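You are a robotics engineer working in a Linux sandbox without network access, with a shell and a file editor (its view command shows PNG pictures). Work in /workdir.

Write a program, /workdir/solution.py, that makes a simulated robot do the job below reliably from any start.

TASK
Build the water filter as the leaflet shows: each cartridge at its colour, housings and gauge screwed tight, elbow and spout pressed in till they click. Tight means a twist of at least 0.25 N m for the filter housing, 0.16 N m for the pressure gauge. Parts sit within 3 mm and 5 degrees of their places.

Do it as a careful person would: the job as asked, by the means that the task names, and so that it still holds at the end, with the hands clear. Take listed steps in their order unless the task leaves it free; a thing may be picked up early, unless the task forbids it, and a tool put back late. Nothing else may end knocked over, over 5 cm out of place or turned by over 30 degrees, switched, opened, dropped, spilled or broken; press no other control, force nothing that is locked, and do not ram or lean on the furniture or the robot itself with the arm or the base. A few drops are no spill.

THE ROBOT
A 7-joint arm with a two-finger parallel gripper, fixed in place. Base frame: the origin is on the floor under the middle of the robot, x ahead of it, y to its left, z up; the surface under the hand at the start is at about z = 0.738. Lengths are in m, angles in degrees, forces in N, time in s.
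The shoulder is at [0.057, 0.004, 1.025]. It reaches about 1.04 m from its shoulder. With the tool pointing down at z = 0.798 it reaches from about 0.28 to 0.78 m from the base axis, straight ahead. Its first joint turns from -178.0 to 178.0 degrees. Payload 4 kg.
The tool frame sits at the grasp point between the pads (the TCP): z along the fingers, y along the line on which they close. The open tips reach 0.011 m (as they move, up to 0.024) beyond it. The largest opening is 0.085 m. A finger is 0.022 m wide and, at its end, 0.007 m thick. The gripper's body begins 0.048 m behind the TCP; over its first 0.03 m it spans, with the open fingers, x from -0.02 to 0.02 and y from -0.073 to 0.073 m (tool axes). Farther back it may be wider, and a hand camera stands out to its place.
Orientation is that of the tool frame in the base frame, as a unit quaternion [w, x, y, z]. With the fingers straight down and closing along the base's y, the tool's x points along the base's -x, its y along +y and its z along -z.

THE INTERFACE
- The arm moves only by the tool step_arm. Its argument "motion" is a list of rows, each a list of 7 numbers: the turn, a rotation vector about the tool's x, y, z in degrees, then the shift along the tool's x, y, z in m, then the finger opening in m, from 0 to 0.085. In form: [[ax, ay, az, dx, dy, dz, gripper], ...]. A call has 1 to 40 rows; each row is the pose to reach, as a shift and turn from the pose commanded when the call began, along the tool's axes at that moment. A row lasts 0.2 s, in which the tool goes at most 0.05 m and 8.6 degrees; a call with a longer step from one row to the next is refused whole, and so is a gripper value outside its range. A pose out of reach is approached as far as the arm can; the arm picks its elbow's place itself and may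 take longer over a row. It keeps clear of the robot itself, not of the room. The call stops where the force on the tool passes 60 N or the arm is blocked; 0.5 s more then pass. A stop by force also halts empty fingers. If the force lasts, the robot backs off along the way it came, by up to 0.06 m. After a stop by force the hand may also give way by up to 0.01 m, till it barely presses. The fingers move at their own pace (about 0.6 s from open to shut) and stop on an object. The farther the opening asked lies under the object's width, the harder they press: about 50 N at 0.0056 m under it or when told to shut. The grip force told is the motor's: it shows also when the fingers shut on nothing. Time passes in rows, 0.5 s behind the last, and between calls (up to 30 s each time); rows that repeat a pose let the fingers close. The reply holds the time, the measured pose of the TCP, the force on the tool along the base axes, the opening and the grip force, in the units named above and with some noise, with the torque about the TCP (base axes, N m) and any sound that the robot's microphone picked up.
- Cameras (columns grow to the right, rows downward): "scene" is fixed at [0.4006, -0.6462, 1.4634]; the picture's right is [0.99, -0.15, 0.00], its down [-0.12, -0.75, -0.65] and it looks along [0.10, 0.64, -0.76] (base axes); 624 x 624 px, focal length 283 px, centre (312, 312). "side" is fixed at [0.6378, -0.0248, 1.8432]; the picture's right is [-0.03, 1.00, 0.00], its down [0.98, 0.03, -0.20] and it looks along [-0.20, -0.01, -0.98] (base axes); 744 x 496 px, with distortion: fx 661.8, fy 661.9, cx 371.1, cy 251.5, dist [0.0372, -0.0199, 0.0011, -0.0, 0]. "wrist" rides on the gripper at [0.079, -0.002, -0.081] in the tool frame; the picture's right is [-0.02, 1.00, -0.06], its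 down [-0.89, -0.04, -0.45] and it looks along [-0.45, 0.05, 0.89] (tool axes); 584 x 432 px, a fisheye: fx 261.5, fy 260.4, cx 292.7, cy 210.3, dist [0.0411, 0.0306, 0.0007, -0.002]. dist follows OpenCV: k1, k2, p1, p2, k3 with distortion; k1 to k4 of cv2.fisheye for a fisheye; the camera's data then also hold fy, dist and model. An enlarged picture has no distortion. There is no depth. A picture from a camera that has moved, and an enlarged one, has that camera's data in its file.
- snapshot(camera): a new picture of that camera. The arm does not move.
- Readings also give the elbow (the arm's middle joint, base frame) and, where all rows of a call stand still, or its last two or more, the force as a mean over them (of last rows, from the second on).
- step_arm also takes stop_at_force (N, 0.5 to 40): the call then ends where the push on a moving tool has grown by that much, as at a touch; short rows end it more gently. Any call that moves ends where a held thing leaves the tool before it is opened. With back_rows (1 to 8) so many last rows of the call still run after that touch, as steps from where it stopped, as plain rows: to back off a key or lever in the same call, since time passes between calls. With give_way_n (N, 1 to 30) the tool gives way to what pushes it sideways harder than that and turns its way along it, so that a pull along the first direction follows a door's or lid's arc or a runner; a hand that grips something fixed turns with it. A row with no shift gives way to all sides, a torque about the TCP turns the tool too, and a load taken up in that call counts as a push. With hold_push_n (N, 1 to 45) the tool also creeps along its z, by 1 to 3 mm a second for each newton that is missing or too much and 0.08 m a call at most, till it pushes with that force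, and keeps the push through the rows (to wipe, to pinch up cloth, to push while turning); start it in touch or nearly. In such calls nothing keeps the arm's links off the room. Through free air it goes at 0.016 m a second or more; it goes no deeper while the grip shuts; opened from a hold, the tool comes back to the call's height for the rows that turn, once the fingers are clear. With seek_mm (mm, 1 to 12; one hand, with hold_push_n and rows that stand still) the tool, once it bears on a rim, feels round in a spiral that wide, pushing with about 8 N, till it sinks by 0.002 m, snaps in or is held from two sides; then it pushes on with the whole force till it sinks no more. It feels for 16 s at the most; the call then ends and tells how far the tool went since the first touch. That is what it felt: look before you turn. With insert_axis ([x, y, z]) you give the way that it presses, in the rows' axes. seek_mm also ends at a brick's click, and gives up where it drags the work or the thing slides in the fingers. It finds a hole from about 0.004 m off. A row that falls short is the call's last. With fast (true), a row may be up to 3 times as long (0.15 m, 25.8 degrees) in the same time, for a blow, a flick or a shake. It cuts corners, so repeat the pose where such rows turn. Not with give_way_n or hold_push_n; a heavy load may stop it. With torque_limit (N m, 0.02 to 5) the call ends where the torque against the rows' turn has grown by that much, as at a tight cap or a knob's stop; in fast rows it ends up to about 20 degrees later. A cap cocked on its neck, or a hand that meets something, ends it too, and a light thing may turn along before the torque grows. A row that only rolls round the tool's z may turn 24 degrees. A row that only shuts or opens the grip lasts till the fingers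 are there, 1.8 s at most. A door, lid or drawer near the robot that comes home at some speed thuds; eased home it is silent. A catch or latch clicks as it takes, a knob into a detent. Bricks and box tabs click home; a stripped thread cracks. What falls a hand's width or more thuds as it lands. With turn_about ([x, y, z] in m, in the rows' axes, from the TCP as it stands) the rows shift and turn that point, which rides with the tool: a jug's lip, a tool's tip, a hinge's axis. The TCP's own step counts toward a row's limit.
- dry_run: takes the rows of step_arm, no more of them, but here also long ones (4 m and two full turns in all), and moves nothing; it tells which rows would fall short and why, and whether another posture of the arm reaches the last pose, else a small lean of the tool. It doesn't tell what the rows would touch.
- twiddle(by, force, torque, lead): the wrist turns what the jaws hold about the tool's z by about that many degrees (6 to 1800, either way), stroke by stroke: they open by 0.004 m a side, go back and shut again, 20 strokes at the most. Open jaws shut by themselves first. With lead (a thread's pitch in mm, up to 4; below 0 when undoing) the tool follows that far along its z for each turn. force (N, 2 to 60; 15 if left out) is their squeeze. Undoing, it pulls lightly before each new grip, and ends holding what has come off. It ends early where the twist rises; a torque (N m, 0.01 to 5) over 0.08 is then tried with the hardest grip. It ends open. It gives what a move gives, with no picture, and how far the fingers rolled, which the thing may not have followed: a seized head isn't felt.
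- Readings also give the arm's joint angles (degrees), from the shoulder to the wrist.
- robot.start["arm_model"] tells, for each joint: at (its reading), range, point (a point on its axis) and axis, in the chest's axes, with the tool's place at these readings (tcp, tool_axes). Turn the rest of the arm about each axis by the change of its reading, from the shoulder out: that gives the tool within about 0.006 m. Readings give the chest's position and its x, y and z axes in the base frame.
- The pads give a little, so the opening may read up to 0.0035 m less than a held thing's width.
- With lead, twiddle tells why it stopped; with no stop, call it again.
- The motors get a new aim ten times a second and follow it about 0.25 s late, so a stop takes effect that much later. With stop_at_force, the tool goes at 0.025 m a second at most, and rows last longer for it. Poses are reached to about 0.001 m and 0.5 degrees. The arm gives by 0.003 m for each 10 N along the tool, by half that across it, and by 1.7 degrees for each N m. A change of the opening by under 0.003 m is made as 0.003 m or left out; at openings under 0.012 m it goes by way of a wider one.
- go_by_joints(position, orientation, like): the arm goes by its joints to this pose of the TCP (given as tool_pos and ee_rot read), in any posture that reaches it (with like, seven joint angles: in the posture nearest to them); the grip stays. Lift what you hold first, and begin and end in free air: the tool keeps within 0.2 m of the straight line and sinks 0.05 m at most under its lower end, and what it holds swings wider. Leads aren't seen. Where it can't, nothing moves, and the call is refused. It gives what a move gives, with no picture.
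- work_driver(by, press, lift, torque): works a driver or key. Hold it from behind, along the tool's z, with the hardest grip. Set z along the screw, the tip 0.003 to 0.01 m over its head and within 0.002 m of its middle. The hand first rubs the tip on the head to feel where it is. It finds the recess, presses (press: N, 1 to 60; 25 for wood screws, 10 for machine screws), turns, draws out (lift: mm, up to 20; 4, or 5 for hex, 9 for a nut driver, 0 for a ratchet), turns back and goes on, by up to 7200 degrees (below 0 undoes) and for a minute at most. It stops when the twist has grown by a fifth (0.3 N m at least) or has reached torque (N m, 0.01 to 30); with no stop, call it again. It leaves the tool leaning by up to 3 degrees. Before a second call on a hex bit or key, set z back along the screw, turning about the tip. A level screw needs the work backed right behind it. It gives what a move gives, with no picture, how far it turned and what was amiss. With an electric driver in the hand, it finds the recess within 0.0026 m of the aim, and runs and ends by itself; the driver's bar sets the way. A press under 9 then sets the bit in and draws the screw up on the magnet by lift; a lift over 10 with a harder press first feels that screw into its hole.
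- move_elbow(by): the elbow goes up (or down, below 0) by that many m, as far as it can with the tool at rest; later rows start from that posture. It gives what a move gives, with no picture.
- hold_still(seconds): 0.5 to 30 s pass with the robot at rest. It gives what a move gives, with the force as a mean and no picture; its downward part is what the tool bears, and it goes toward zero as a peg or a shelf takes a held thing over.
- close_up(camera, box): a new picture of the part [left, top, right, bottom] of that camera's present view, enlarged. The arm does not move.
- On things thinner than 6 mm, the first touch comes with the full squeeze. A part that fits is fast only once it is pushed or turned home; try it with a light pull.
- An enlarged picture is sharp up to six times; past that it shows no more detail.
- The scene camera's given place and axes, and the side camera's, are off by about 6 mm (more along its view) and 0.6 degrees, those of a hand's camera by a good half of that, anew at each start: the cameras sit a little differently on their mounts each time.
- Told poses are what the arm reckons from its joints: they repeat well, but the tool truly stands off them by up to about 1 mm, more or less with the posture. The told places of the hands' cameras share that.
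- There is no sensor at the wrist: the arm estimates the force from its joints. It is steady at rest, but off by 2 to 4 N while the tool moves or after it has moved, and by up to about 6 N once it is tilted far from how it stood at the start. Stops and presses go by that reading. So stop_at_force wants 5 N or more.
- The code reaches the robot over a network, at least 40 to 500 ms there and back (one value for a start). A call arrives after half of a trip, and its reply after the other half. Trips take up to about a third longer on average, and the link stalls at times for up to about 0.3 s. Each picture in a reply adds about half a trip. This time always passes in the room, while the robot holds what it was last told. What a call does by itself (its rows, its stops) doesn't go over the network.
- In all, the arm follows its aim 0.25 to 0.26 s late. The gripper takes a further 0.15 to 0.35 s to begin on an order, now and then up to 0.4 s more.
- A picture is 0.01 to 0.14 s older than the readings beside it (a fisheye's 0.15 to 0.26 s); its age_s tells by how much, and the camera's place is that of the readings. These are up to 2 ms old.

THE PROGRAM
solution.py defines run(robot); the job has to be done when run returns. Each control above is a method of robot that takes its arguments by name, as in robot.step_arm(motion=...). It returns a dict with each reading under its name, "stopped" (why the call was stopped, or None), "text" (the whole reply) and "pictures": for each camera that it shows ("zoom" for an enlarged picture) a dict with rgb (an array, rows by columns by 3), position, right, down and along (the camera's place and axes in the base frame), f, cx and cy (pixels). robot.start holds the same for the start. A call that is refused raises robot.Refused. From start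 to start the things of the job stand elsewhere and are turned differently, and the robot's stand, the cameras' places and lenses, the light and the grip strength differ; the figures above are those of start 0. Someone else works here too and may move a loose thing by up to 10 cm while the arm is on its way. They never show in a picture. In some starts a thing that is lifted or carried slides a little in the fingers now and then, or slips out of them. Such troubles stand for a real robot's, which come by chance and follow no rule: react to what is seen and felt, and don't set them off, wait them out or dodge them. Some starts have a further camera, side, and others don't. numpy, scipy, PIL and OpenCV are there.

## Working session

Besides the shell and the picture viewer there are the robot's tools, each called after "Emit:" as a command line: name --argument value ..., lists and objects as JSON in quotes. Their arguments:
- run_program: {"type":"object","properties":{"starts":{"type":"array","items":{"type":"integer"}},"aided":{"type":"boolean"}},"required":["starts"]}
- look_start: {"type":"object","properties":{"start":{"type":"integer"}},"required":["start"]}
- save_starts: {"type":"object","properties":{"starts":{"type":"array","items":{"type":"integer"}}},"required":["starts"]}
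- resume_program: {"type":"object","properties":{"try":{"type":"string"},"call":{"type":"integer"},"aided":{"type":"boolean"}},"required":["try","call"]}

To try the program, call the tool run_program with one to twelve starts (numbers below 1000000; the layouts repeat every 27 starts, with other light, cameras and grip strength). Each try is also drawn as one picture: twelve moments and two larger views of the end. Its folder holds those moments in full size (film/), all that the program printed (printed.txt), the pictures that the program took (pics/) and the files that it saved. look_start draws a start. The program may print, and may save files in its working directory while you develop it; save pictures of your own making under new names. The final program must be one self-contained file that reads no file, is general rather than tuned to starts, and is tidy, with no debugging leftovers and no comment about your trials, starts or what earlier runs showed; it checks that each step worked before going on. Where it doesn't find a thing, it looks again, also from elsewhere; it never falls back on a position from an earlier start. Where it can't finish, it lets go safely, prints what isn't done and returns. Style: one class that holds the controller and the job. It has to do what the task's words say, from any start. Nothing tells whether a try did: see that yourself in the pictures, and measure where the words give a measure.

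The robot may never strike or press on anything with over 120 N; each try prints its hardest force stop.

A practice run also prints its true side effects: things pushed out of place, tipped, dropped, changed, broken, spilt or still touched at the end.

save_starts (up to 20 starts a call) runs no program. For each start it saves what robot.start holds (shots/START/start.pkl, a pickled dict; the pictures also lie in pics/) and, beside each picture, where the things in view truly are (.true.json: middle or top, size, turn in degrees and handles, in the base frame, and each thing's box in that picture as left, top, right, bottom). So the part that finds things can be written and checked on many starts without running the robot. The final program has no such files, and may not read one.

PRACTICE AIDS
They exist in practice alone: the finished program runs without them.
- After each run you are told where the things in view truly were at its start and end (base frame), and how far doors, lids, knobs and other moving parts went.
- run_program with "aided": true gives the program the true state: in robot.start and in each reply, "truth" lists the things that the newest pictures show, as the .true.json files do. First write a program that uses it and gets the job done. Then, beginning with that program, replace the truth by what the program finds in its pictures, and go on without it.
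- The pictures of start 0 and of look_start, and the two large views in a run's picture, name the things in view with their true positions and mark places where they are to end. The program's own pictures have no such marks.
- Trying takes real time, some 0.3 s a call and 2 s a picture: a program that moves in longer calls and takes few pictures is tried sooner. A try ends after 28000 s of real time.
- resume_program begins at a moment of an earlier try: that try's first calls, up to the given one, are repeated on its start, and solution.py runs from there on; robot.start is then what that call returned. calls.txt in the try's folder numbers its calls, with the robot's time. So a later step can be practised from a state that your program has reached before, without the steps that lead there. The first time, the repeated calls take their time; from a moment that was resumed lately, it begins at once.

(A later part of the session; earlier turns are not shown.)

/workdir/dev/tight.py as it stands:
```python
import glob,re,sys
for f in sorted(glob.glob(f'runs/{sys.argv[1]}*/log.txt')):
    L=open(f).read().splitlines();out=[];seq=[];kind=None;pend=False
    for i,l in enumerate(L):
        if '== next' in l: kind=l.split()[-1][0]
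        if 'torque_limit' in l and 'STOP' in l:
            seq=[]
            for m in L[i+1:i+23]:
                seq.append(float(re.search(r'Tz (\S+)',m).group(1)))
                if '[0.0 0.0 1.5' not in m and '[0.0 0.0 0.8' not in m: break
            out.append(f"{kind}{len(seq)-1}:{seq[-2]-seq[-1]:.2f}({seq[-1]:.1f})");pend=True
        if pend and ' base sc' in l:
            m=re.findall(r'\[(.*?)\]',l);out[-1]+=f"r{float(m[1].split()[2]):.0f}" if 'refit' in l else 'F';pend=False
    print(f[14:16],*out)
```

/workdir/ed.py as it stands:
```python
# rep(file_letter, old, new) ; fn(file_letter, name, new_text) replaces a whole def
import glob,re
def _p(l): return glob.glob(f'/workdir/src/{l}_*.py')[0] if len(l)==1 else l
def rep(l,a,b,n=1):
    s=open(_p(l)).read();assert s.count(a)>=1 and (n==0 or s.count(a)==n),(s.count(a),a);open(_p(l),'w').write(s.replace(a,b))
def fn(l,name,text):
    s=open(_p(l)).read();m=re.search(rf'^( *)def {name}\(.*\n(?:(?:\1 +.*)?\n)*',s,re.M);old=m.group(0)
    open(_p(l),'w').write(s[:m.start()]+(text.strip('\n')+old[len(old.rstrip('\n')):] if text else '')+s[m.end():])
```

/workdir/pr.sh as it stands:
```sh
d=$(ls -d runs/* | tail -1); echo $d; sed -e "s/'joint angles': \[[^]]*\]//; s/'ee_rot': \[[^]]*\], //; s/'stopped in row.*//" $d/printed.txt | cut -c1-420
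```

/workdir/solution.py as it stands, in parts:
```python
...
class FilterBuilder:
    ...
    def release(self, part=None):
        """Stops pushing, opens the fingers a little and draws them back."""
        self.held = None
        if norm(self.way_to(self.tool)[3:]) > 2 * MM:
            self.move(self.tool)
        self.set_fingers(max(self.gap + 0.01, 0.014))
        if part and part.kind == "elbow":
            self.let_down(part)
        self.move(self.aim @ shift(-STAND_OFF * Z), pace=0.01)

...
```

```bash
cd /workdir && f(){ awk -v a=$2 -v b=$3 '$1+0>=a && $1+0<=b' runs/036_start$1/log.txt | sed -E 's/ +/ /g; s/\{.stop_at_force.: /{/; s/stopped in row/r/; s/: the force.*//' | cut -c1-160; }; f 43 630 665; echo; f 60 765 787; echo; f 1015 520 533; echo; f 47 836 843
```

```text
 639.0 .go_b [ 3 60 0 63 25 94 39] p [518.3 -98.5 834.7] F [-1.1 2.0 -1.9] Tz 0.24 g 17.1 
 640.1 .go_b [ 3 64 0 61 25 93 38] p [522.0 -99.1 808.1] F [-2.7 2.3 45.3] Tz 0.09 g 17.1 
 641.4 #33 load elbow sc 0.65 moved [ 0.4 0.6 -0.1] [-0.2 -0.8 0.4] err [ 1.0 -0.1 -0.5] tilt 89.0/89 yaw -43.5/-44.0
 643.5 .step [-0.3 -0.0 -0.9 -0.3 0.1 0.4 0.0] p [521.1 -99.1 808.0] F [-3.0 1.7 46.4] Tz 0.01 g 17.1 
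 645.0 .step [-0.0 0.0 0.0 19.1 3.6 19.4 0.0] {8} p [521.2 -98.9 808.5] F [0.3 1.7 2.4] Tz -0.13 g 17.1 STOP r 3
 646.4 .step [-0.8 1.5 0.2 35.6 4.9 37.3 0.0] {11} p [521.2 -98.7 808.7] F [ 0.7 -1.0 2.6] Tz -0.26 g 17.1 STOP r 4
 647.5 .step [-0.7 1.5 0.2 -1.7 -2.3 1.6 0.0] p [518.4 -98.8 809.5] F [0.8 1.6 1.9] Tz -0.07 g 17.1 
 649.7 .step [ 0.0 0.0 0.0 0.0 0.0 0.0 27.1] p [518.4 -98.9 809.3] F [ 1.8 -0.2 -0.6] Tz -0.27 g 26.7 
 651.1 .step [-0.0 0.0 0.0 9.1 1.7 9.2 27.1] {8} p [518.5 -99.1 808.4] F [ 0.5 0.1 -0.8] Tz -0.28 g 26.7 STOP r 3
 652.6 .step [ 0.1 -0.5 0.0 8.4 1.0 9.0 27.1] {11} p [519.1 -99.9 808.1] F [-0.6 1.2 0.1] Tz -0.16 g 26.7 STOP r 4
 652.6 LETDOWN 1.2
 654.4 .step [ 0.0 0.0 0.0 -0.0 -0.0 -45.0 27.1] p [542.6 -78.2 839.9] F [-0.5 -0.4 -1.8] Tz -0.25 g 26.7 
 657.5 .go_b [-11 31 1 90 0 65 0] p [494.1 -94.2 911.0] F [ 0.6 0.8 -1.7] Tz -0.15 g 26.7 
 663.3 .go_b [-51 34 -1 108 -39 58 61] p [ 422.4 -173.4 873.7] F [-0.6 1.3 -0.4] Tz -0.17 g 26.7 
 664.5 ODD elbow [500.6 -99.9 738.1] 0.04 5s
 664.5 #34 NOTFOUND elbow sc 0.16 moved [0.0 0.0 0.0] [-0.0 0.0 0.0] err [69.6 48.1 -0.9] tilt 90.6/90 yaw -42.7/94.0
 664.5 SETBACK RuntimeError: the elbow isn't where it was seen < f mount_next put examine examine

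 765.8 .go_b [ 0 58 0 60 21 65 -107] p [680.5 -87.6 802.5] F [-1.6 -0.2 8.3] Tz 0.19 g 46.8 
 767.0 #35 load elbow sc 0.78 moved [-0.5 -0.6 -0.2] [-0.2 0.3 0.4] err [-1.1 -1.2 1.9] tilt 90.0/90 yaw -97.0/-96.0
 768.1 .step [ 0.2 -0.4 0.4 -0.5 -0.3 -0.3 0.0] p [680.4 -87.9 802.2] F [-1.9 -0.6 9.0] Tz 0.08 g 46.8 
 769.6 .step [-0.0 -0.0 0.0 -9.9 0.0 30.1 0.0] {8} p [680.2 -87.0 800.6] F [ 0.4 -0.3 1.5] Tz 0.03 g 46.8 STOP r 4
 771.0 .step [ 0.0 -0.0 0.1 -11.7 0.7 33.8 0.0] {11} p [680.0 -86.7 799.7] F [ 0.6 -1.7 1.5] Tz 0.18 g 46.8 STOP r 4
 771.9 .step [ 0.0 -0.0 0.1 -0.1 0.4 -0.4 0.0] p [679.1 -85.8 799.9] F [ 1.0 -1.7 0.6] Tz 0.12 g 46.8 
 773.1 .step [ 0.0 0.0 0.0 0.0 0.0 0.0 56.8] p [679.1 -85.8 799.9] F [ 1.2 -1.5 0.5] Tz 0.1 g 56.7 
 774.6 .step [-0.0 -0.0 0.0 -4.1 0.0 12.3 56.8] {8} p [679.8 -86.6 798.7] F [ 0.3 -0.3 1.4] Tz 0.06 g 56.7 STOP r 4
 774.6 LETDOWN 1.2
 776.4 .step [ 0.0 0.0 -0.0 0.0 0.0 -45.0 56.8] p [680.7 -71.8 842.0] F [-0.6 -0.8 0.0] Tz 0.09 g 56.7 
 780.6 .go_b [ 7 28 0 107 37 30 -43] p [587.1 -25.4 894.2] F [ 1.4 0.0 -0.4] Tz 0.31 g 56.7 
 785.6 .go_b [-17 49 -1 55 -10 80 9] p [ 650.8 -107.6 924.0] F [-0.8 -0.8 0.6] Tz -0.09 g 56.7 
 786.8 ODD elbow [679.5 -79.4 750.0] 0.04 5s
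 786.8 #36 exam elbow sc 0.74 moved [ 25.7 -26.0 13.5] [-24.3 29.6 -99.5] err [-4.8 6.7 3.5] tilt 91.6/90 yaw 90.5/116.0
 786.8 CYCLE 4
 786.8 plan elbow 45 inf 0.8s
 786.8 end cpu 83

 521.3 .go_b [ 6 50 33 83 -29 57 -144] p [ 587.8 -118.5 804.1] F [-1.8 0.9 -1.2] Tz 0.08 g 30.7 
 522.3 #39 refit elbow sc 0.58 moved [0.6 0.4 0.0] [-0.1 0.3 0.0] err [-0.3 -0.1 7.5] tilt 88.2/90 yaw -89.7/-89.0
 523.2 .step [ 0.0 -0.0 -0.3 -0.7 0.4 5.0 30.9] p [ 588.2 -118.2 799.5] F [-0.4 1.0 -0.7] Tz 0.05 g 30.7 
 526.4 .step [ 0.0 -0.0 0.0 0.0 0.0 40.0 30.9] {8} p [ 587.0 -118.1 759.1] F [0.9 0.4 0.6] Tz 0.13 g 30.7 
 527.7 .step [0.0 0.0 0.0 0.0 0.0 0.0 0.0] p [ 587.1 -118.1 759.3] F [1.1 0.4 0.8] Tz 0.13 g 17.3 
 529.3 .step [ 0.1 0.1 -0.1 0.9 -0.2 -34.6 0.0] p [ 586.7 -117.9 794.2] F [-0.2 -0.7 -1.8] Tz -0.08 g 17.3 
 530.3 #40 load elbow sc 0.57 moved [0.2 0.3 0.1] [0.3 0.1 0.0] err [-0.2 -0.9 7.1] tilt 88.2/90 yaw -89.6/-89.0
 530.3 SETBACK RuntimeError: the elbow can't be put down as it is held < f mount_next put hover
 532.3 SETBACK RuntimeError: the elbow can't be put down as it is held < f put hover

 838.9 .go_b [ 40 32 0 100 -62 -37 5] p [ 699.3 324.4 1070.6] F [ 1.2 -1.7 -0.4] Tz 0.27 g 18.1 
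 842.0 .go_b [ 63 68 2 91 -90 -83 14] p [575.3 307.4 863.3] F [ 1.0 -1.9 -2.0] Tz 0.22 g 18.1 STOP the arm was blocked (hand on something outside); the command 
 842.0 SETBACK RuntimeError: a move was stopped: the arm was blocked (hand on something outside); the commanded pose is now the measured one < f mount_next put 
 843.0 SETBACK RuntimeError: the elbow can't be put down as it is held < f put hover
```

```bash
cd /workdir && cat > /tmp/e.py <<'EOF'
from ed import *
rep('d','''        if part and part.kind == "elbow":
''','''        if part and part.kind == "elbow" and part.pose[2, 2] > 0.9:
''')
EOF
PYTHONPATH=. python /tmp/e.py; ./mk && python /tmp/lint.py; awk 'length>120' solution.py; cp solution.py /tmp/candidateB.py; rm -rf /tmp/src_037; cp -r src /tmp/src_037; tail -5 solution.py; grep -c "Dev\|truth\|open(" solution.py
```

```text
unused ['run', '__init__']
attrs []
        print(f"Not done: {', '.join(missing)}" if missing else "The filter is built.")


def run(robot):
    FilterBuilder(robot).build()
0
```

Emit:
run_program --starts '[1018,1019,1020,1021,1022,1023]'

```text
start 1018: the program ran to its end; ended at 1331 s after 785 calls; force stops 0; side effects: none; picture: runs/037_start1018/film.png
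truly, at the start (base frame, m): filter base middle [0.555, 0.169, 0.768], turned -170.0 degrees; sealing ring middle [0.467, 0.332, 0.758], turned 93.0 degrees; white cartridge middle [0.657, 0.421, 0.788], turned 78.0 degrees; sealing ring middle [0.567, 0.338, 0.758], turned 96.0 degrees; black cartridge middle [0.574, 0.454, 0.788], turned -110.0 degrees; sealing ring middle [0.66, 0.343, 0.758], turned 93.0 degrees; orange cartridge middle [0.374, 0.33, 0.788], turned -117.0 degrees; filter housing middle [0.41, -0.057, 0.766], turned 19.0 degrees; filter housing middle [0.573, -0.004, 0.766], turned 166.0 degrees; filter housing middle [0.711, -0.061, 0.766], turned -19.0 degrees; pressure gauge middle [0.537, -0.279, 0.758], turned -55.0 degrees; inlet elbow middle [0.408, -0.257, 0.746], turned 19.0 degrees; swan-neck spout middle [0.655, -0.249, 0.824], turned -17.0 degrees; fitting block middle [0.585, -0.197, 0.752], turned -107.0 degrees
truly, at the end (base frame, m): filter base middle [0.554, 0.168, 0.768], turned -170.0 degrees; sealing ring middle [0.561, 0.135, 0.774], turned 65.0 degrees; white cartridge middle [0.656, 0.151, 0.821], turned 57.0 degrees; sealing ring middle [0.656, 0.15, 0.774], turned 79.0 degrees; black cartridge middle [0.561, 0.134, 0.821], turned -146.0 degrees; sealing ring middle [0.464, 0.118, 0.774], turned 82.0 degrees; orange cartridge middle [0.464, 0.118, 0.821], turned -157.0 degrees; filter housing middle [0.656, 0.151, 0.84], turned 121.0 degrees; filter housing middle [0.56, 0.134, 0.84], turned 123.0 degrees; filter housing middle [0.464, 0.118, 0.84], turned -12.0 degrees; pressure gauge middle [0.595, 0.219, 0.797], turned -116.0 degrees; inlet elbow middle [0.681, 0.234, 0.796], turned -169.0 degrees; swan-neck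 spout middle [0.42, 0.214, 0.851], turned -171.0 degrees
The housing is tight at 0.50 N m.
The housing is tight at 0.64 N m.
The housing is tight at 0.69 N m.
The gauge is tight at 0.69 N m.
The elbow clicked.
The spout clicked.
The filter is built.

start 1019: the program ran to its end; ended at 1588 s after 905 calls; force stops 0; side effects: none; picture: runs/037_start1019/film.png
truly, at the start (base frame, m): filter base middle [0.531, 0.146, 0.773], turned -116.0 degrees; sealing ring middle [0.517, 0.426, 0.76], turned 71.0 degrees; white cartridge middle [0.626, 0.472, 0.793], turned -13.0 degrees; sealing ring middle [0.599, 0.398, 0.76], turned -129.0 degrees; black cartridge middle [0.399, 0.498, 0.793], turned -92.0 degrees; sealing ring middle [0.681, 0.37, 0.76], turned 71.0 degrees; orange cartridge middle [0.379, 0.41, 0.793], turned 5.0 degrees; filter housing middle [0.424, -0.079, 0.771], turned 70.0 degrees; filter housing middle [0.562, -0.091, 0.771], turned 61.0 degrees; filter housing middle [0.7, -0.041, 0.771], turned -175.0 degrees; pressure gauge middle [0.697, -0.335, 0.762], turned -75.0 degrees; inlet elbow middle [0.523, -0.316, 0.75], turned 153.0 degrees; swan-neck spout middle [0.738, -0.23, 0.831], turned 28.0 degrees; fitting block middle [0.646, -0.243, 0.756], turned -62.0 degrees
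truly, at the end (base frame, m): filter base middle [0.531, 0.147, 0.773], turned -116.0 degrees; sealing ring middle [0.563, 0.131, 0.779], turned 34.0 degrees; white cartridge middle [0.608, 0.223, 0.828], turned -27.0 degrees; sealing ring middle [0.608, 0.223, 0.779], turned -139.0 degrees; black cartridge middle [0.564, 0.131, 0.828], turned -123.0 degrees; sealing ring middle [0.519, 0.039, 0.779], turned -176.0 degrees; orange cartridge middle [0.518, 0.039, 0.828], turned -49.0 degrees; filter housing middle [0.519, 0.039, 0.848], turned -168.0 degrees; filter housing middle [0.608, 0.223, 0.848], turned 72.0 degrees; filter housing middle [0.563, 0.131, 0.848], turned -156.0 degrees; pressure gauge middle [0.512, 0.212, 0.803], turned -119.0 degrees; inlet elbow middle [0.552, 0.295, 0.802], turned -116.0 degrees; swan-neck spout middle [0.409, 0.061, 0.859], turned -116.0 degrees
The housing is tight at 0.80 N m.
The housing is tight at 0.80 N m.
The housing is tight at 0.83 N m.
Setback: the gauge has moved
The gauge is tight at 0.40 N m.
The elbow clicked.
The spout clicked.
The filter is built.

start 1020: the program ran to its end; ended at 1506 s after 827 calls; force stops 0; side effects: none; picture: runs/037_start1020/film.png
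truly, at the start (base frame, m): filter base middle [0.485, 0.086, 0.761], turned 104.0 degrees; sealing ring middle [0.343, 0.256, 0.749], turned 89.0 degrees; white cartridge middle [0.356, 0.366, 0.781], turned -136.0 degrees; sealing ring middle [0.428, 0.281, 0.749], turned 124.0 degrees; black cartridge middle [0.5, 0.398, 0.781], turned -63.0 degrees; sealing ring middle [0.524, 0.31, 0.749], turned -75.0 degrees; orange cartridge middle [0.646, 0.462, 0.781], turned 126.0 degrees; filter housing middle [0.439, -0.147, 0.759], turned -163.0 degrees; filter housing middle [0.554, -0.195, 0.759], turned -150.0 degrees; filter housing middle [0.727, -0.183, 0.759], turned -179.0 degrees; pressure gauge middle [0.578, -0.371, 0.751], turned -94.0 degrees; inlet elbow middle [0.512, -0.356, 0.739], turned -177.0 degrees; swan-neck spout middle [0.661, -0.311, 0.817], turned -1.0 degrees; fitting block middle [0.578, -0.281, 0.745], turned -91.0 degrees
truly, at the end (base frame, m): filter base middle [0.485, 0.087, 0.761], turned 103.0 degrees; sealing ring middle [0.43, 0.175, 0.767], turned 93.0 degrees; white cartridge middle [0.473, -0.016, 0.814], turned 177.0 degrees; sealing ring middle [0.473, -0.015, 0.767], turned 119.0 degrees; black cartridge middle [0.452, 0.079, 0.814], turned -97.0 degrees; sealing ring middle [0.452, 0.079, 0.767], turned -104.0 degrees; orange cartridge middle [0.43, 0.175, 0.814], turned -105.0 degrees; filter housing middle [0.473, -0.016, 0.833], turned 64.0 degrees; filter housing middle [0.43, 0.175, 0.833], turned -60.0 degrees; filter housing middle [0.451, 0.079, 0.833], turned -113.0 degrees; pressure gauge middle [0.538, 0.049, 0.79], turned -19.0 degrees; inlet elbow middle [0.557, -0.036, 0.789], turned 102.0 degrees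; swan-neck spout middle [0.524, 0.224, 0.844], turned 102.0 degrees
The housing is tight at 0.84 N m.
The housing is tight at 0.95 N m.
The housing is tight at 0.56 N m.
The gauge is tight at 0.60 N m.
The elbow clicked.
The spout clicked.
The filter is built.

start 1021: the program ran to its end; ended at 1733 s after 902 calls; force stops 0; side effects: none; picture: runs/037_start1021/film.png
truly, at the start (base frame, m): filter base middle [0.585, 0.067, 0.77], turned -50.0 degrees; sealing ring middle [0.468, 0.313, 0.76], turned -91.0 degrees; white cartridge middle [0.674, 0.498, 0.789], turned 9.0 degrees; sealing ring middle [0.556, 0.313, 0.76], turned -87.0 degrees; black cartridge middle [0.541, 0.418, 0.789], turned 56.0 degrees; sealing ring middle [0.649, 0.312, 0.76], turned 89.0 degrees; orange cartridge middle [0.815, 0.18, 0.789], turned 88.0 degrees; filter housing middle [0.422, -0.158, 0.768], turned 102.0 degrees; filter housing middle [0.543, -0.218, 0.768], turned -170.0 degrees; filter housing middle [0.686, -0.14, 0.768], turned 52.0 degrees; pressure gauge middle [0.588, -0.417, 0.761], turned -162.0 degrees; inlet elbow middle [0.525, -0.351, 0.749], turned -86.0 degrees; swan-neck spout middle [0.682, -0.335, 0.823], turned -2.0 degrees; seal rest middle [0.557, 0.312, 0.75], turned -89.0 degrees
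truly, at the end (base frame, m): filter base middle [0.586, 0.067, 0.77], turned -50.0 degrees; sealing ring middle [0.61, 0.087, 0.776], turned -112.0 degrees; white cartridge middle [0.55, 0.158, 0.82], turned -150.0 degrees; sealing ring middle [0.55, 0.158, 0.776], turned -115.0 degrees; black cartridge middle [0.611, 0.088, 0.82], turned 29.0 degrees; sealing ring middle [0.67, 0.018, 0.776], turned 67.0 degrees; orange cartridge middle [0.67, 0.017, 0.82], turned 12.0 degrees; filter housing middle [0.61, 0.088, 0.838], turned 44.0 degrees; filter housing middle [0.67, 0.017, 0.838], turned -143.0 degrees; filter housing middle [0.55, 0.158, 0.838], turned 90.0 degrees; pressure gauge middle [0.524, 0.075, 0.798], turned -25.0 degrees; inlet elbow middle [0.47, 0.138, 0.797], turned -50.0 degrees; swan-neck spout middle [0.613, -0.066, 0.849], turned -49.0 degrees
The housing is tight at 0.80 N m.
The housing is tight at 0.73 N m.
Setback: the housing has moved
The housing is tight at 0.91 N m.
The gauge is tight at 0.58 N m.
The elbow clicked.
The spout clicked.
The filter is built.

start 1022: the program ran to its end; ended at 1785 s after 825 calls; force stops 0; side effects: none; picture: runs/037_start1022/film.png
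truly, at the start (base frame, m): filter base middle [0.528, 0.054, 0.766], turned -89.0 degrees; sealing ring middle [0.541, 0.269, 0.752], turned -49.0 degrees; white cartridge middle [0.471, 0.35, 0.787], turned 85.0 degrees; sealing ring middle [0.628, 0.277, 0.752], turned 92.0 degrees; black cartridge middle [0.782, 0.246, 0.787], turned 70.0 degrees; sealing ring middle [0.715, 0.286, 0.752], turned -88.0 degrees; orange cartridge middle [0.618, 0.391, 0.787], turned 174.0 degrees; filter housing middle [0.436, -0.211, 0.764], turned -170.0 degrees; filter housing middle [0.589, -0.205, 0.803], turned -62.0 degrees; filter housing middle [0.699, -0.136, 0.764], turned -153.0 degrees; pressure gauge middle [0.631, -0.313, 0.77], turned 85.0 degrees; inlet elbow middle [0.555, -0.382, 0.742], turned 92.0 degrees; swan-neck spout middle [0.722, -0.343, 0.826], turned 1.0 degrees
truly, at the end (base frame, m): filter base middle [0.527, 0.054, 0.766], turned -89.0 degrees; sealing ring middle [0.562, 0.16, 0.772], turned -34.0 degrees; white cartridge middle [0.562, 0.159, 0.823], turned 63.0 degrees; sealing ring middle [0.564, 0.054, 0.772], turned 60.0 degrees; black cartridge middle [0.564, 0.054, 0.823], turned -95.0 degrees; sealing ring middle [0.566, -0.05, 0.772], turned -172.0 degrees; orange cartridge middle [0.566, -0.051, 0.823], turned 144.0 degrees; filter housing middle [0.566, -0.05, 0.843], turned 116.0 degrees; filter housing middle [0.564, 0.054, 0.843], turned -176.0 degrees; filter housing middle [0.562, 0.159, 0.843], turned -17.0 degrees; pressure gauge middle [0.479, 0.105, 0.797], turned 26.0 degrees; inlet elbow middle [0.477, 0.199, 0.796], turned -88.0 degrees; swan-neck spout middle [0.456, -0.082, 0.855], turned -89.0 degrees
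The housing is tight at 0.58 N m.
The housing is tight at 0.62 N m.
Setback: the housing has moved
The housing is tight at 0.79 N m.
The gauge is tight at 0.31 N m.
The elbow clicked.
The spout clicked.
The filter is built.

start 1023: the program ran to its end; ended at 1439 s after 860 calls; force stops 0; side effects: none; picture: runs/037_start1023/film.png
truly, at the start (base frame, m): filter base middle [0.603, 0.203, 0.771], turned -89.0 degrees; sealing ring middle [0.38, 0.417, 0.76], turned 102.0 degrees; white cartridge middle [0.744, 0.446, 0.791], turned 105.0 degrees; sealing ring middle [0.476, 0.428, 0.76], turned -81.0 degrees; black cartridge middle [0.649, 0.48, 0.791], turned -164.0 degrees; sealing ring middle [0.568, 0.44, 0.76], turned -78.0 degrees; orange cartridge middle [0.384, 0.596, 0.791], turned -72.0 degrees; filter housing middle [0.435, 0.103, 0.769], turned 19.0 degrees; filter housing middle [0.56, -0.031, 0.769], turned 126.0 degrees; filter housing middle [0.743, -0.081, 0.769], turned -67.0 degrees; pressure gauge middle [0.631, -0.255, 0.761], turned 101.0 degrees; inlet elbow middle [0.397, -0.144, 0.749], turned 136.0 degrees; swan-neck spout middle [0.668, -0.164, 0.828], turned 10.0 degrees; seal rest middle [0.474, 0.429, 0.75], turned -83.0 degrees
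truly, at the end (base frame, m): filter base middle [0.602, 0.203, 0.771], turned -90.0 degrees; sealing ring middle [0.636, 0.204, 0.777], turned 67.0 degrees; white cartridge middle [0.636, 0.302, 0.825], turned -4.0 degrees; sealing ring middle [0.636, 0.303, 0.777], turned -96.0 degrees; black cartridge middle [0.636, 0.203, 0.825], turned -116.0 degrees; sealing ring middle [0.636, 0.104, 0.777], turned -131.0 degrees; orange cartridge middle [0.637, 0.104, 0.825], turned -115.0 degrees; filter housing middle [0.637, 0.203, 0.844], turned 63.0 degrees; filter housing middle [0.636, 0.303, 0.844], turned 84.0 degrees; filter housing middle [0.637, 0.104, 0.844], turned 132.0 degrees; pressure gauge middle [0.557, 0.253, 0.801], turned 31.0 degrees; inlet elbow middle [0.557, 0.342, 0.8], turned -90.0 degrees; swan-neck spout middle [0.532, 0.075, 0.855], turned -90.0 degrees
The housing is tight at 0.85 N m.
The housing is tight at 0.93 N m.
The housing is tight at 0.68 N m.
The gauge is tight at 0.75 N m.
The elbow clicked.
The spout clicked.
The filter is built.
```

```bash
cd /workdir && cmp solution.py /tmp/candidateB.py && echo same
```

```text
same
```

Emit:
run_program --starts '[1024,1025,1026,1032,1042,1043]'

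```text
start 1024: the program ran to its end; ended at 1335 s after 767 calls; force stops 0; side effects: none; picture: runs/038_start1024/film.png
truly, at the start (base frame, m): filter base middle [0.513, 0.01, 0.761], turned -94.0 degrees; sealing ring middle [0.505, 0.236, 0.75], turned 80.0 degrees; white cartridge middle [0.731, 0.328, 0.781], turned 11.0 degrees; sealing ring middle [0.587, 0.222, 0.75], turned -123.0 degrees; black cartridge middle [0.654, 0.278, 0.781], turned -113.0 degrees; sealing ring middle [0.68, 0.2, 0.75], turned 63.0 degrees; orange cartridge middle [0.495, 0.34, 0.781], turned 100.0 degrees; filter housing middle [0.43, -0.23, 0.759], turned 163.0 degrees; filter housing middle [0.569, -0.255, 0.796], turned -100.0 degrees; filter housing middle [0.708, -0.245, 0.759], turned -134.0 degrees; pressure gauge middle [0.509, -0.422, 0.751], turned -174.0 degrees; inlet elbow middle [0.434, -0.394, 0.739], turned -123.0 degrees; swan-neck spout middle [0.594, -0.384, 0.817], turned -9.0 degrees; seal rest middle [0.588, 0.219, 0.74], turned -102.0 degrees
truly, at the end (base frame, m): filter base middle [0.511, 0.011, 0.761], turned -95.0 degrees; sealing ring middle [0.545, 0.009, 0.767], turned 55.0 degrees; white cartridge middle [0.553, 0.106, 0.814], turned -144.0 degrees; sealing ring middle [0.536, -0.089, 0.767], turned 163.0 degrees; black cartridge middle [0.545, 0.009, 0.814], turned -142.0 degrees; sealing ring middle [0.554, 0.106, 0.767], turned 52.0 degrees; orange cartridge middle [0.536, -0.089, 0.814], turned 38.0 degrees; filter housing middle [0.536, -0.089, 0.833], turned -54.0 degrees; filter housing middle [0.545, 0.008, 0.833], turned -2.0 degrees; filter housing middle [0.553, 0.106, 0.833], turned -156.0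 degrees; pressure gauge middle [0.471, 0.064, 0.79], turned 73.0 degrees; inlet elbow middle [0.479, 0.151, 0.789], turned -95.0 degrees; swan-neck spout middle [0.431, -0.108, 0.844], turned -94.0 degrees
The housing is tight at 0.61 N m.
The housing is tight at 0.51 N m.
The housing is tight at 1.03 N m.
The gauge is tight at 0.52 N m.
The elbow clicked.
The spout clicked.
The filter is built.

start 1025: the program ran to its end; ended at 1426 s after 781 calls; force stops 0; side effects: none; picture: runs/038_start1025/film.png
truly, at the start (base frame, m): filter base middle [0.584, 0.17, 0.776], turned 108.0 degrees; sealing ring middle [0.476, 0.398, 0.763], turned -60.0 degrees; white cartridge middle [0.588, 0.551, 0.798], turned 106.0 degrees; sealing ring middle [0.569, 0.418, 0.763], turned -102.0 degrees; black cartridge middle [0.323, 0.497, 0.798], turned 157.0 degrees; sealing ring middle [0.663, 0.44, 0.763], turned 120.0 degrees; orange cartridge middle [0.398, 0.45, 0.798], turned -121.0 degrees; filter housing middle [0.351, -0.148, 0.774], turned -115.0 degrees; filter housing middle [0.493, -0.042, 0.774], turned -63.0 degrees; filter housing middle [0.628, -0.066, 0.774], turned 166.0 degrees; pressure gauge middle [0.553, -0.223, 0.765], turned -30.0 degrees; inlet elbow middle [0.431, -0.244, 0.752], turned -134.0 degrees; swan-neck spout middle [0.618, -0.185, 0.837], turned 3.0 degrees; fitting block middle [0.525, -0.158, 0.758], turned -87.0 degrees; leaflet middle [0.853, 0.112, 0.877], turned -91.0 degrees
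truly, at the end (base frame, m): filter base middle [0.584, 0.169, 0.776], turned 108.0 degrees; sealing ring middle [0.548, 0.157, 0.783], turned -78.0 degrees; white cartridge middle [0.581, 0.055, 0.834], turned -153.0 degrees; sealing ring middle [0.581, 0.055, 0.783], turned -144.0 degrees; black cartridge middle [0.549, 0.158, 0.834], turned 113.0 degrees; sealing ring middle [0.516, 0.259, 0.783], turned 156.0 degrees; orange cartridge middle [0.515, 0.26, 0.834], turned -142.0 degrees; filter housing middle [0.548, 0.157, 0.855], turned 56.0 degrees; filter housing middle [0.515, 0.259, 0.855], turned 56.0 degrees; filter housing middle [0.581, 0.056, 0.855], turned 175.0 degrees; pressure gauge middle [0.646, 0.133, 0.808], turned 174.0 degrees; inlet elbow middle [0.675, 0.042, 0.807], turned 108.0 degrees; swan-neck spout middle [0.614, 0.323, 0.867], turned 109.0 degrees; fitting block middle [0.525, -0.158, 0.758], turned -87.0 degrees
truly, parts that move: cream mailer left inner wall turns from 90 (shut) to 0 (open) degrees: 0 at the start, 0 to 0 on the way, 0 at the end; cream mailer left wall top turns from 90 (shut) to 0 (open) degrees: 0 at the start, 0 to 0 on the way, 0 at the end
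The housing is tight at 1.05 N m.
The housing is tight at 0.94 N m.
The housing is tight at 0.58 N m.
The gauge is tight at 0.85 N m.
The elbow clicked.
The spout clicked.
The filter is built.

start 1026: the program ran to its end; ended at 1487 s after 808 calls; force stops 0; side effects: none; picture: runs/038_start1026/film.png
truly, at the start (base frame, m): filter base middle [0.476, 0.026, 0.767], turned -20.0 degrees; sealing ring middle [0.348, 0.266, 0.757], turned 108.0 degrees; white cartridge middle [0.389, -0.271, 0.787], turned -59.0 degrees; sealing ring middle [0.436, 0.247, 0.757], turned 91.0 degrees; black cartridge middle [0.66, 0.371, 0.787], turned -175.0 degrees; sealing ring middle [0.526, 0.233, 0.757], turned 61.0 degrees; orange cartridge middle [0.646, 0.305, 0.787], turned 153.0 degrees; filter housing middle [0.412, 0.338, 0.802], turned -134.0 degrees; filter housing middle [0.484, -0.216, 0.765], turned -129.0 degrees; filter housing middle [0.644, -0.232, 0.765], turned -108.0 degrees; pressure gauge middle [0.495, -0.393, 0.757], turned -14.0 degrees; inlet elbow middle [0.481, -0.474, 0.745], turned 135.0 degrees; swan-neck spout middle [0.591, -0.372, 0.823], turned -2.0 degrees; fitting block middle [0.508, -0.339, 0.751], turned -92.0 degrees
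truly, at the end (base frame, m): filter base middle [0.474, 0.025, 0.767], turned -21.0 degrees; sealing ring middle [0.578, 0.022, 0.773], turned 92.0 degrees; white cartridge middle [0.394, 0.092, 0.82], turned -17.0 degrees; sealing ring middle [0.395, 0.091, 0.773], turned 71.0 degrees; black cartridge middle [0.486, 0.058, 0.82], turned -77.0 degrees; sealing ring middle [0.486, 0.057, 0.773], turned 43.0 degrees; orange cartridge middle [0.579, 0.023, 0.82], turned 120.0 degrees; filter housing middle [0.486, 0.058, 0.839], turned 176.0 degrees; filter housing middle [0.394, 0.092, 0.839], turned 79.0 degrees; filter housing middle [0.578, 0.023, 0.839], turned -124.0 degrees; pressure gauge middle [0.413, 0.001, 0.796], turned 177.0 degrees; inlet elbow middle [0.331, 0.032, 0.795], turned -22.0 degrees; swan-neck spout middle [0.567, -0.084, 0.85], turned -21.0 degrees
The housing is tight at 1.01 N m.
The housing is tight at 0.78 N m.
The housing is tight at 0.72 N m.
Setback: the gauge slipped out of the fingers
The gauge is tight at 0.59 N m.
The elbow clicked.
The spout clicked.
The filter is built.

start 1032: the program ran to its end; ended at 1431 s after 809 calls; force stops 0; side effects: none; picture: runs/038_start1032/film.png
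truly, at the start (base frame, m): filter base middle [0.635, 0.146, 0.773], turned 116.0 degrees; sealing ring middle [0.507, 0.395, 0.761], turned 68.0 degrees; white cartridge middle [0.542, 0.46, 0.794], turned 46.0 degrees; sealing ring middle [0.598, 0.39, 0.761], turned -93.0 degrees; black cartridge middle [0.621, -0.086, 0.794], turned 43.0 degrees; sealing ring middle [0.689, 0.379, 0.761], turned -69.0 degrees; orange cartridge middle [0.398, 0.422, 0.794], turned -164.0 degrees; filter housing middle [0.498, -0.08, 0.771], turned 155.0 degrees; filter housing middle [0.682, 0.478, 0.81], turned -58.0 degrees; filter housing middle [0.767, -0.069, 0.771], turned 65.0 degrees; pressure gauge middle [0.697, -0.284, 0.763], turned 13.0 degrees; inlet elbow middle [0.564, -0.239, 0.75], turned -76.0 degrees; swan-neck spout middle [0.706, -0.194, 0.833], turned 10.0 degrees; fitting block middle [0.613, -0.178, 0.756], turned -80.0 degrees
truly, at the end (base frame, m): filter base middle [0.633, 0.145, 0.773], turned 116.0 degrees; sealing ring middle [0.6, 0.129, 0.78], turned 49.0 degrees; white cartridge middle [0.646, 0.036, 0.83], turned 13.0 degrees; sealing ring middle [0.646, 0.035, 0.78], turned -128.0 degrees; black cartridge middle [0.601, 0.13, 0.83], turned 64.0 degrees; sealing ring middle [0.555, 0.222, 0.78], turned 14.0 degrees; orange cartridge middle [0.555, 0.223, 0.83], turned 176.0 degrees; filter housing middle [0.646, 0.036, 0.85], turned -163.0 degrees; filter housing middle [0.601, 0.129, 0.85], turned 111.0 degrees; filter housing middle [0.555, 0.223, 0.85], turned 118.0 degrees; pressure gauge middle [0.698, 0.119, 0.804], turned -175.0 degrees; inlet elbow middle [0.739, 0.035, 0.803], turned 116.0 degrees; swan-neck spout middle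 [0.641, 0.298, 0.861], turned 117.0 degrees
The housing is tight at 1.04 N m.
The housing is tight at 0.68 N m.
The housing is tight at 0.54 N m.
The gauge is tight at 0.63 N m.
The elbow clicked.
The spout clicked.
The filter is built.

start 1042: the program ran to its end; ended at 1781 s after 899 calls; force stops 0; side effects: none; picture: runs/038_start1042/film.png
truly, at the start (base frame, m): filter base middle [0.597, 0.096, 0.76], turned -9.0 degrees; sealing ring middle [0.508, 0.355, 0.75], turned 50.0 degrees; white cartridge middle [0.459, 0.433, 0.78], turned -3.0 degrees; sealing ring middle [0.59, 0.319, 0.75], turned 61.0 degrees; black cartridge middle [0.702, 0.472, 0.78], turned 110.0 degrees; sealing ring middle [0.673, 0.283, 0.75], turned -97.0 degrees; orange cartridge middle [0.533, 0.428, 0.78], turned -101.0 degrees; filter housing middle [0.424, -0.078, 0.759], turned -55.0 degrees; filter housing middle [0.557, -0.067, 0.759], turned 66.0 degrees; filter housing middle [0.704, -0.249, 0.759], turned 43.0 degrees; pressure gauge middle [0.464, -0.336, 0.751], turned -144.0 degrees; inlet elbow middle [0.356, -0.28, 0.739], turned 6.0 degrees; swan-neck spout middle [0.563, -0.302, 0.816], turned -15.0 degrees; seal rest middle [0.59, 0.319, 0.74], turned -114.0 degrees
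truly, at the end (base frame, m): filter base middle [0.577, 0.107, 0.76], turned -47.0 degrees; sealing ring middle [0.601, 0.13, 0.767], turned -20.0 degrees; white cartridge middle [0.535, 0.2, 0.813], turned -64.0 degrees; sealing ring middle [0.535, 0.201, 0.767], turned 3.0 degrees; black cartridge middle [0.601, 0.13, 0.813], turned -81.0 degrees; sealing ring middle [0.667, 0.06, 0.767], turned -152.0 degrees; orange cartridge middle [0.668, 0.06, 0.813], turned -169.0 degrees; filter housing middle [0.535, 0.201, 0.832], turned 20.0 degrees; filter housing middle [0.601, 0.131, 0.832], turned 92.0 degrees; filter housing middle [0.668, 0.06, 0.832], turned -86.0 degrees; pressure gauge middle [0.512, 0.113, 0.789], turned 21.0 degrees; inlet elbow middle [0.453, 0.176, 0.788], turned -47.0 degrees; swan-neck spout middle [0.612, -0.029, 0.842], turned -47.0 degrees
The housing is tight at 1.27 N m.
The housing is tight at 0.86 N m.
Setback: the housing has moved
The housing is tight at 0.92 N m.
The gauge is tight at 0.92 N m.
The elbow clicked.
The spout clicked.
The filter is built.

start 1043: the program ran to its end; ended at 1852 s after 900 calls; force stops 0; side effects: none; picture: runs/038_start1043/film.png
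truly, at the start (base frame, m): filter base middle [0.365, 0.374, 0.761], turned 6.0 degrees; sealing ring middle [0.207, 0.53, 0.752], turned 145.0 degrees; white cartridge middle [0.207, 0.665, 0.78], turned -26.0 degrees; sealing ring middle [0.277, 0.579, 0.752], turned 123.0 degrees; black cartridge middle [0.114, 0.49, 0.78], turned -51.0 degrees; sealing ring middle [0.355, 0.632, 0.752], turned 108.0 degrees; orange cartridge middle [0.317, 0.717, 0.78], turned 115.0 degrees; filter housing middle [0.394, 0.081, 0.759], turned 116.0 degrees; filter housing middle [0.521, 0.129, 0.759], turned -117.0 degrees; filter housing middle [0.615, 0.191, 0.759], turned 110.0 degrees; pressure gauge middle [0.553, 0.063, 0.751], turned 72.0 degrees; inlet elbow middle [0.529, -0.056, 0.74], turned -44.0 degrees; swan-neck spout middle [0.679, 0.051, 0.816], turned 35.0 degrees; fitting block middle [0.596, 0.028, 0.745], turned -55.0 degrees
truly, at the end (base frame, m): filter base middle [0.364, 0.374, 0.761], turned 6.0 degrees; sealing ring middle [0.267, 0.397, 0.767], turned 143.0 degrees; white cartridge middle [0.266, 0.397, 0.813], turned -38.0 degrees; sealing ring middle [0.361, 0.407, 0.767], turned 106.0 degrees; black cartridge middle [0.361, 0.408, 0.813], turned -89.0 degrees; sealing ring middle [0.456, 0.417, 0.767], turned 115.0 degrees; orange cartridge middle [0.455, 0.417, 0.813], turned 178.0 degrees; filter housing middle [0.361, 0.407, 0.831], turned 114.0 degrees; filter housing middle [0.456, 0.417, 0.831], turned 67.0 degrees; filter housing middle [0.266, 0.398, 0.831], turned 108.0 degrees; pressure gauge middle [0.321, 0.327, 0.789], turned 149.0 degrees; inlet elbow middle [0.237, 0.318, 0.788], turned 10.0 degrees; swan-neck spout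 middle [0.492, 0.319, 0.842], turned 6.0 degrees; fitting block middle [0.596, 0.028, 0.745], turned -55.0 degrees
Setback: the cartridge slipped out of the fingers
Setback: a move was stopped: the held thing left the tool; the commanded pose is now the measured one
The housing is tight at 0.72 N m.
The housing is tight at 0.69 N m.
The housing is tight at 0.91 N m.
The gauge is tight at 0.82 N m.
The elbow clicked.
The spout clicked.
The filter is built.
```

```bash
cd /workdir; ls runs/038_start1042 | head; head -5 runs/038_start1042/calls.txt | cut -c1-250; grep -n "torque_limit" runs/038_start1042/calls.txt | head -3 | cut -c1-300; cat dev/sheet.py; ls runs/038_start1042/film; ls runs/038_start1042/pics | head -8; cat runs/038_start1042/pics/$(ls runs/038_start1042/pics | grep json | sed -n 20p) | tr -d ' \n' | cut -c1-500
```

```text
calls.txt
film
film.png
pics
printed.txt
solution.py
1 2.8 s step_arm
2 13.4 s go_by_joints
3 14.4 s step_arm
4 17.3 s go_by_joints
5 18.6 s hold_still
# ./py dev/sheet.py RUN t0 t1 [size] : contact sheet of the zoom pictures between two robot times
import sys,glob,cv2,numpy as np
d=glob.glob(f'/workdir/runs/*start{sys.argv[1]}' if '_' not in sys.argv[1] else f'/workdir/runs/{sys.argv[1]}');d=sorted(d)[-1];t0,t1=map(float,sys.argv[2:4]);k=int(sys.argv[4]) if len(sys.argv)>4 else 150
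P=sorted((int(p.split('/')[-1].split('_')[0]),p) for p in glob.glob(d+'/pics/*zoom.png'));I=[]
T=dict(zip([n for n,_ in P],[float(l.split()[1]) for l in open(d+'/calls.txt') if 'close_up' in l]))
for n,p in P:
    if t0<=T[n]<=t1:
        im=cv2.resize(cv2.imread(p),(k,k),interpolation=cv2.INTER_AREA)
        for w,c in((3,(0,0,0)),(1,(0,255,255))): cv2.putText(im,f'{n} {T[n]:.0f}s',(2,12),0,.4,c,w)
        I.append(im)
c=1200//k;I+=[I[0]*0]*(-len(I)%c);cv2.imwrite('/tmp/a.png',np.vstack([np.hstack(I[i:i+c]) for i in range(0,len(I),c)]));print(len(I))
00_0s.png
01_45s.png
02_112s.png
03_193s.png
04_273s.png
05_430s.png
06_597s.png
07_912s.png
08_1085s.png
09_1267s.png
10_1559s.png
11_1781s.png
000_scene.json
000_scene.png
000_side.json
000_side.png
000_wrist.json
000_wrist.png
008_wrist.json
008_wrist.png
{"position":[0.4599,0.4172,0.9957],"right":[0.557,-0.747,0.3632],"down":[-0.8285,-0.5305,0.1793],"along":[0.0588,-0.4007,-0.9143],"f":1231.1,"cx":378.2,"cy":579.1,"age_s":0.195}
```

View /workdir/runs/038_start1042/film.png

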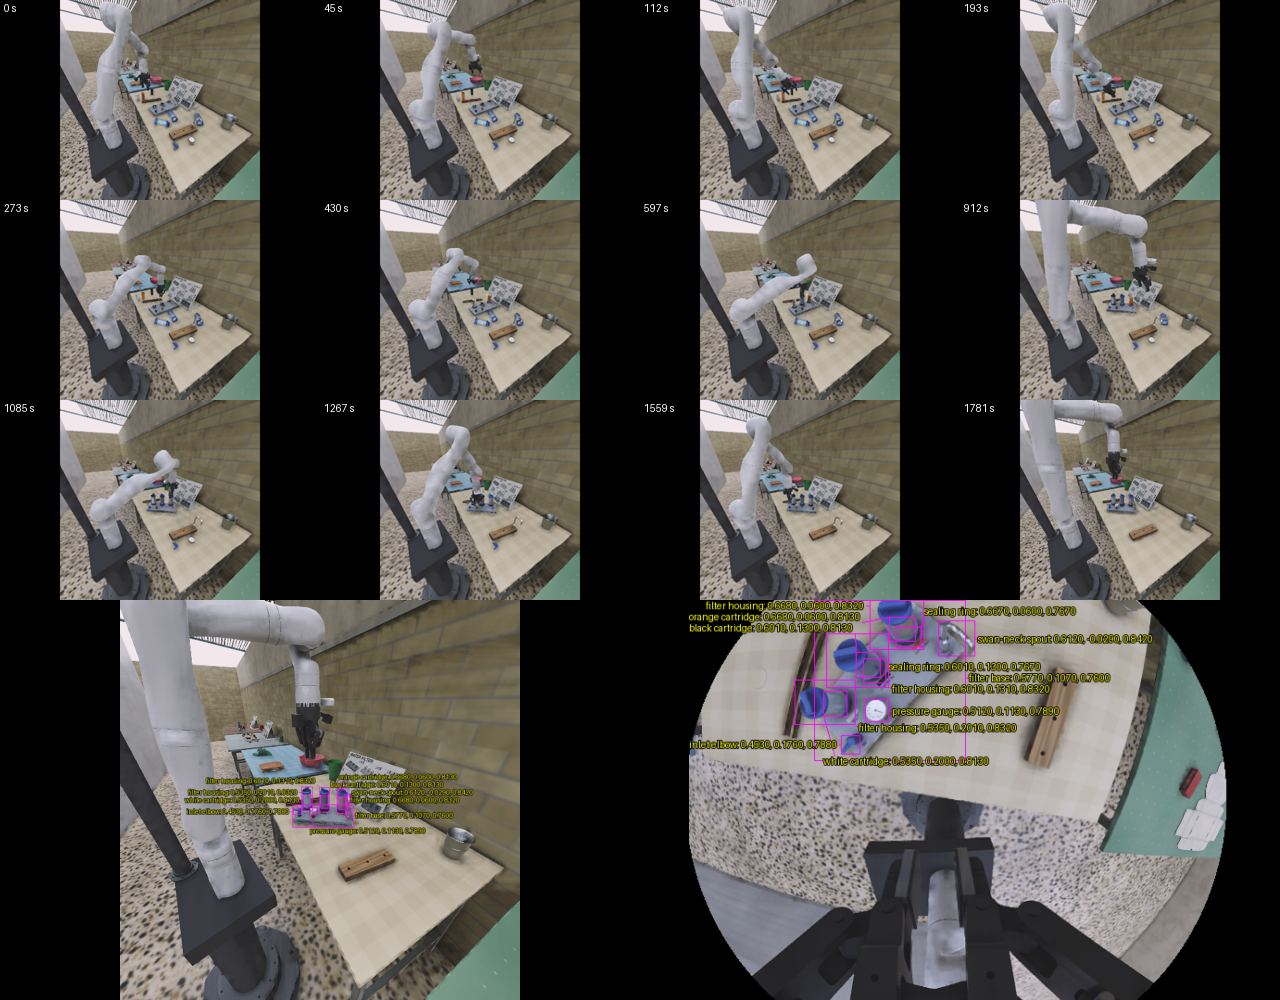

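```bash
cd /workdir && python - <<'EOF'
L=[l.split() for l in open('runs/038_start1042/calls.txt')]
p=0;out=[]
for l in L:
    t=float(l[1])
    if 640<t<915: out.append(f"{l[0]}:{l[3][:2]}{t-p:.1f}"+('*' if len(l)>4 else ''))
    p=t
print(*out)
EOF
python dev/tight.py 02[4-8] | head -60; python dev/tight.py 03[56]
```

```text
312:st1.2 313:st1.2 314:st1.2 315:st1.2 316:st1.3 317:st1.2 318:st1.2 319:st1.4 320:st1.2 321:st3.1 322:st4.1 323:st1.0 324:st1.0 325:st1.9 326:st1.9 327:st1.2 328:st1.2 329:st1.5 330:st1.5 331:st1.7 332:go2.6 333:go4.8 334:ho1.4 335:cl0.3 336:go3.9 337:ho1.4 338:cl0.3 339:ho2.3 340:cl0.3 341:go3.9 342:ho1.3 343:sn0.4 344:go2.9 345:ho1.3 346:sn0.3 347:go3.5 348:ho1.4 349:sn0.3 350:go3.6 351:ho1.3 352:cl0.3 353:go3.6 354:ho1.3 355:cl0.4 356:st3.5 357:go2.9 358:go1.4 359:ho1.3 360:cl0.3 361:st1.2 362:st3.4 363:st1.9 364:st1.8 365:ho1.3 366:cl0.4 367:go4.3 368:go4.0 369:go4.9 370:go3.7 371:go1.4 372:ho1.4 373:cl0.3 374:ho1.6 375:cl0.3 376:st1.3 377:st5.8 378:st1.0 379:st1.4 380:st1.9 381:ho1.3 382:cl0.3 383:st3.5 384:go1.8 385:go3.8 386:go3.6 387:go3.6 388:go1.4 389:ho1.3 390:cl0.4 391:st1.2 392:st3.4 393:st2.0 394:st6.4 395:st1.6 396:st3.8 397:st1.1 398:st1.0 399:st2.0 400:st6.5 401:st1.7 402:st4.1 403:st1.2 404:st1.0 405:st1.9 406:st6.5 407:st1.8 408:st4.4 409:st1.0 410:st1.0 411:st2.0 412:st5.9 413:st1.2 414:st1.3 415:st1.2 416:st1.2 417:st1.3 418:st1.2 419:st1.5 420:st1.2 421:st1.9 422:go4.7 423:ho1.3 424:cl0.3 425:go3.4 426:ho1.4 427:cl0.3 428:ho2.6 429:cl0.3 430:go3.3 431:ho1.4 432:cl0.3 433:go3.4 434:ho1.4 435:cl0.3 436:st2.5 437:go3.1 438:ho1.3 439:cl0.4 440:ho1.6 441:go1.5 442:st1.5 443:go2.7 444:go2.8 445:ho1.3 446:sn0.4 447:go3.5 448:ho1.3 449:sn0.3 450:go2.8 451:ho1.3 452:sn0.4
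10 g4:0.65(0.0)r-0
28 g4:0.59(0.1)r0
43 g13:0.55(-0.0)r0
46 g4:0.68(-0.0)r-0
50 g6:0.72(-0.0)r0
60 g4:0.64(0.2)r0
10 g5:0.86(-0.1)r0
43 g4:0.66(-0.1)r0
47 g5:0.66(0.1)r0
50 g8:0.85(-0.0)r-0
54 g7:0.46(0.1)r-0
60 g4:0.59(0.1)r-0Traceback (most recent call last):
  File "/workdir/dev/tight.py", line 11, in <module>
    out.append(f"{kind}{len(seq)-1}:{seq[-2]-seq[-1]:.2f}({seq[-1]:.1f})");pend=True
                                     ~~~^^^^
IndexError: list index out of range
```

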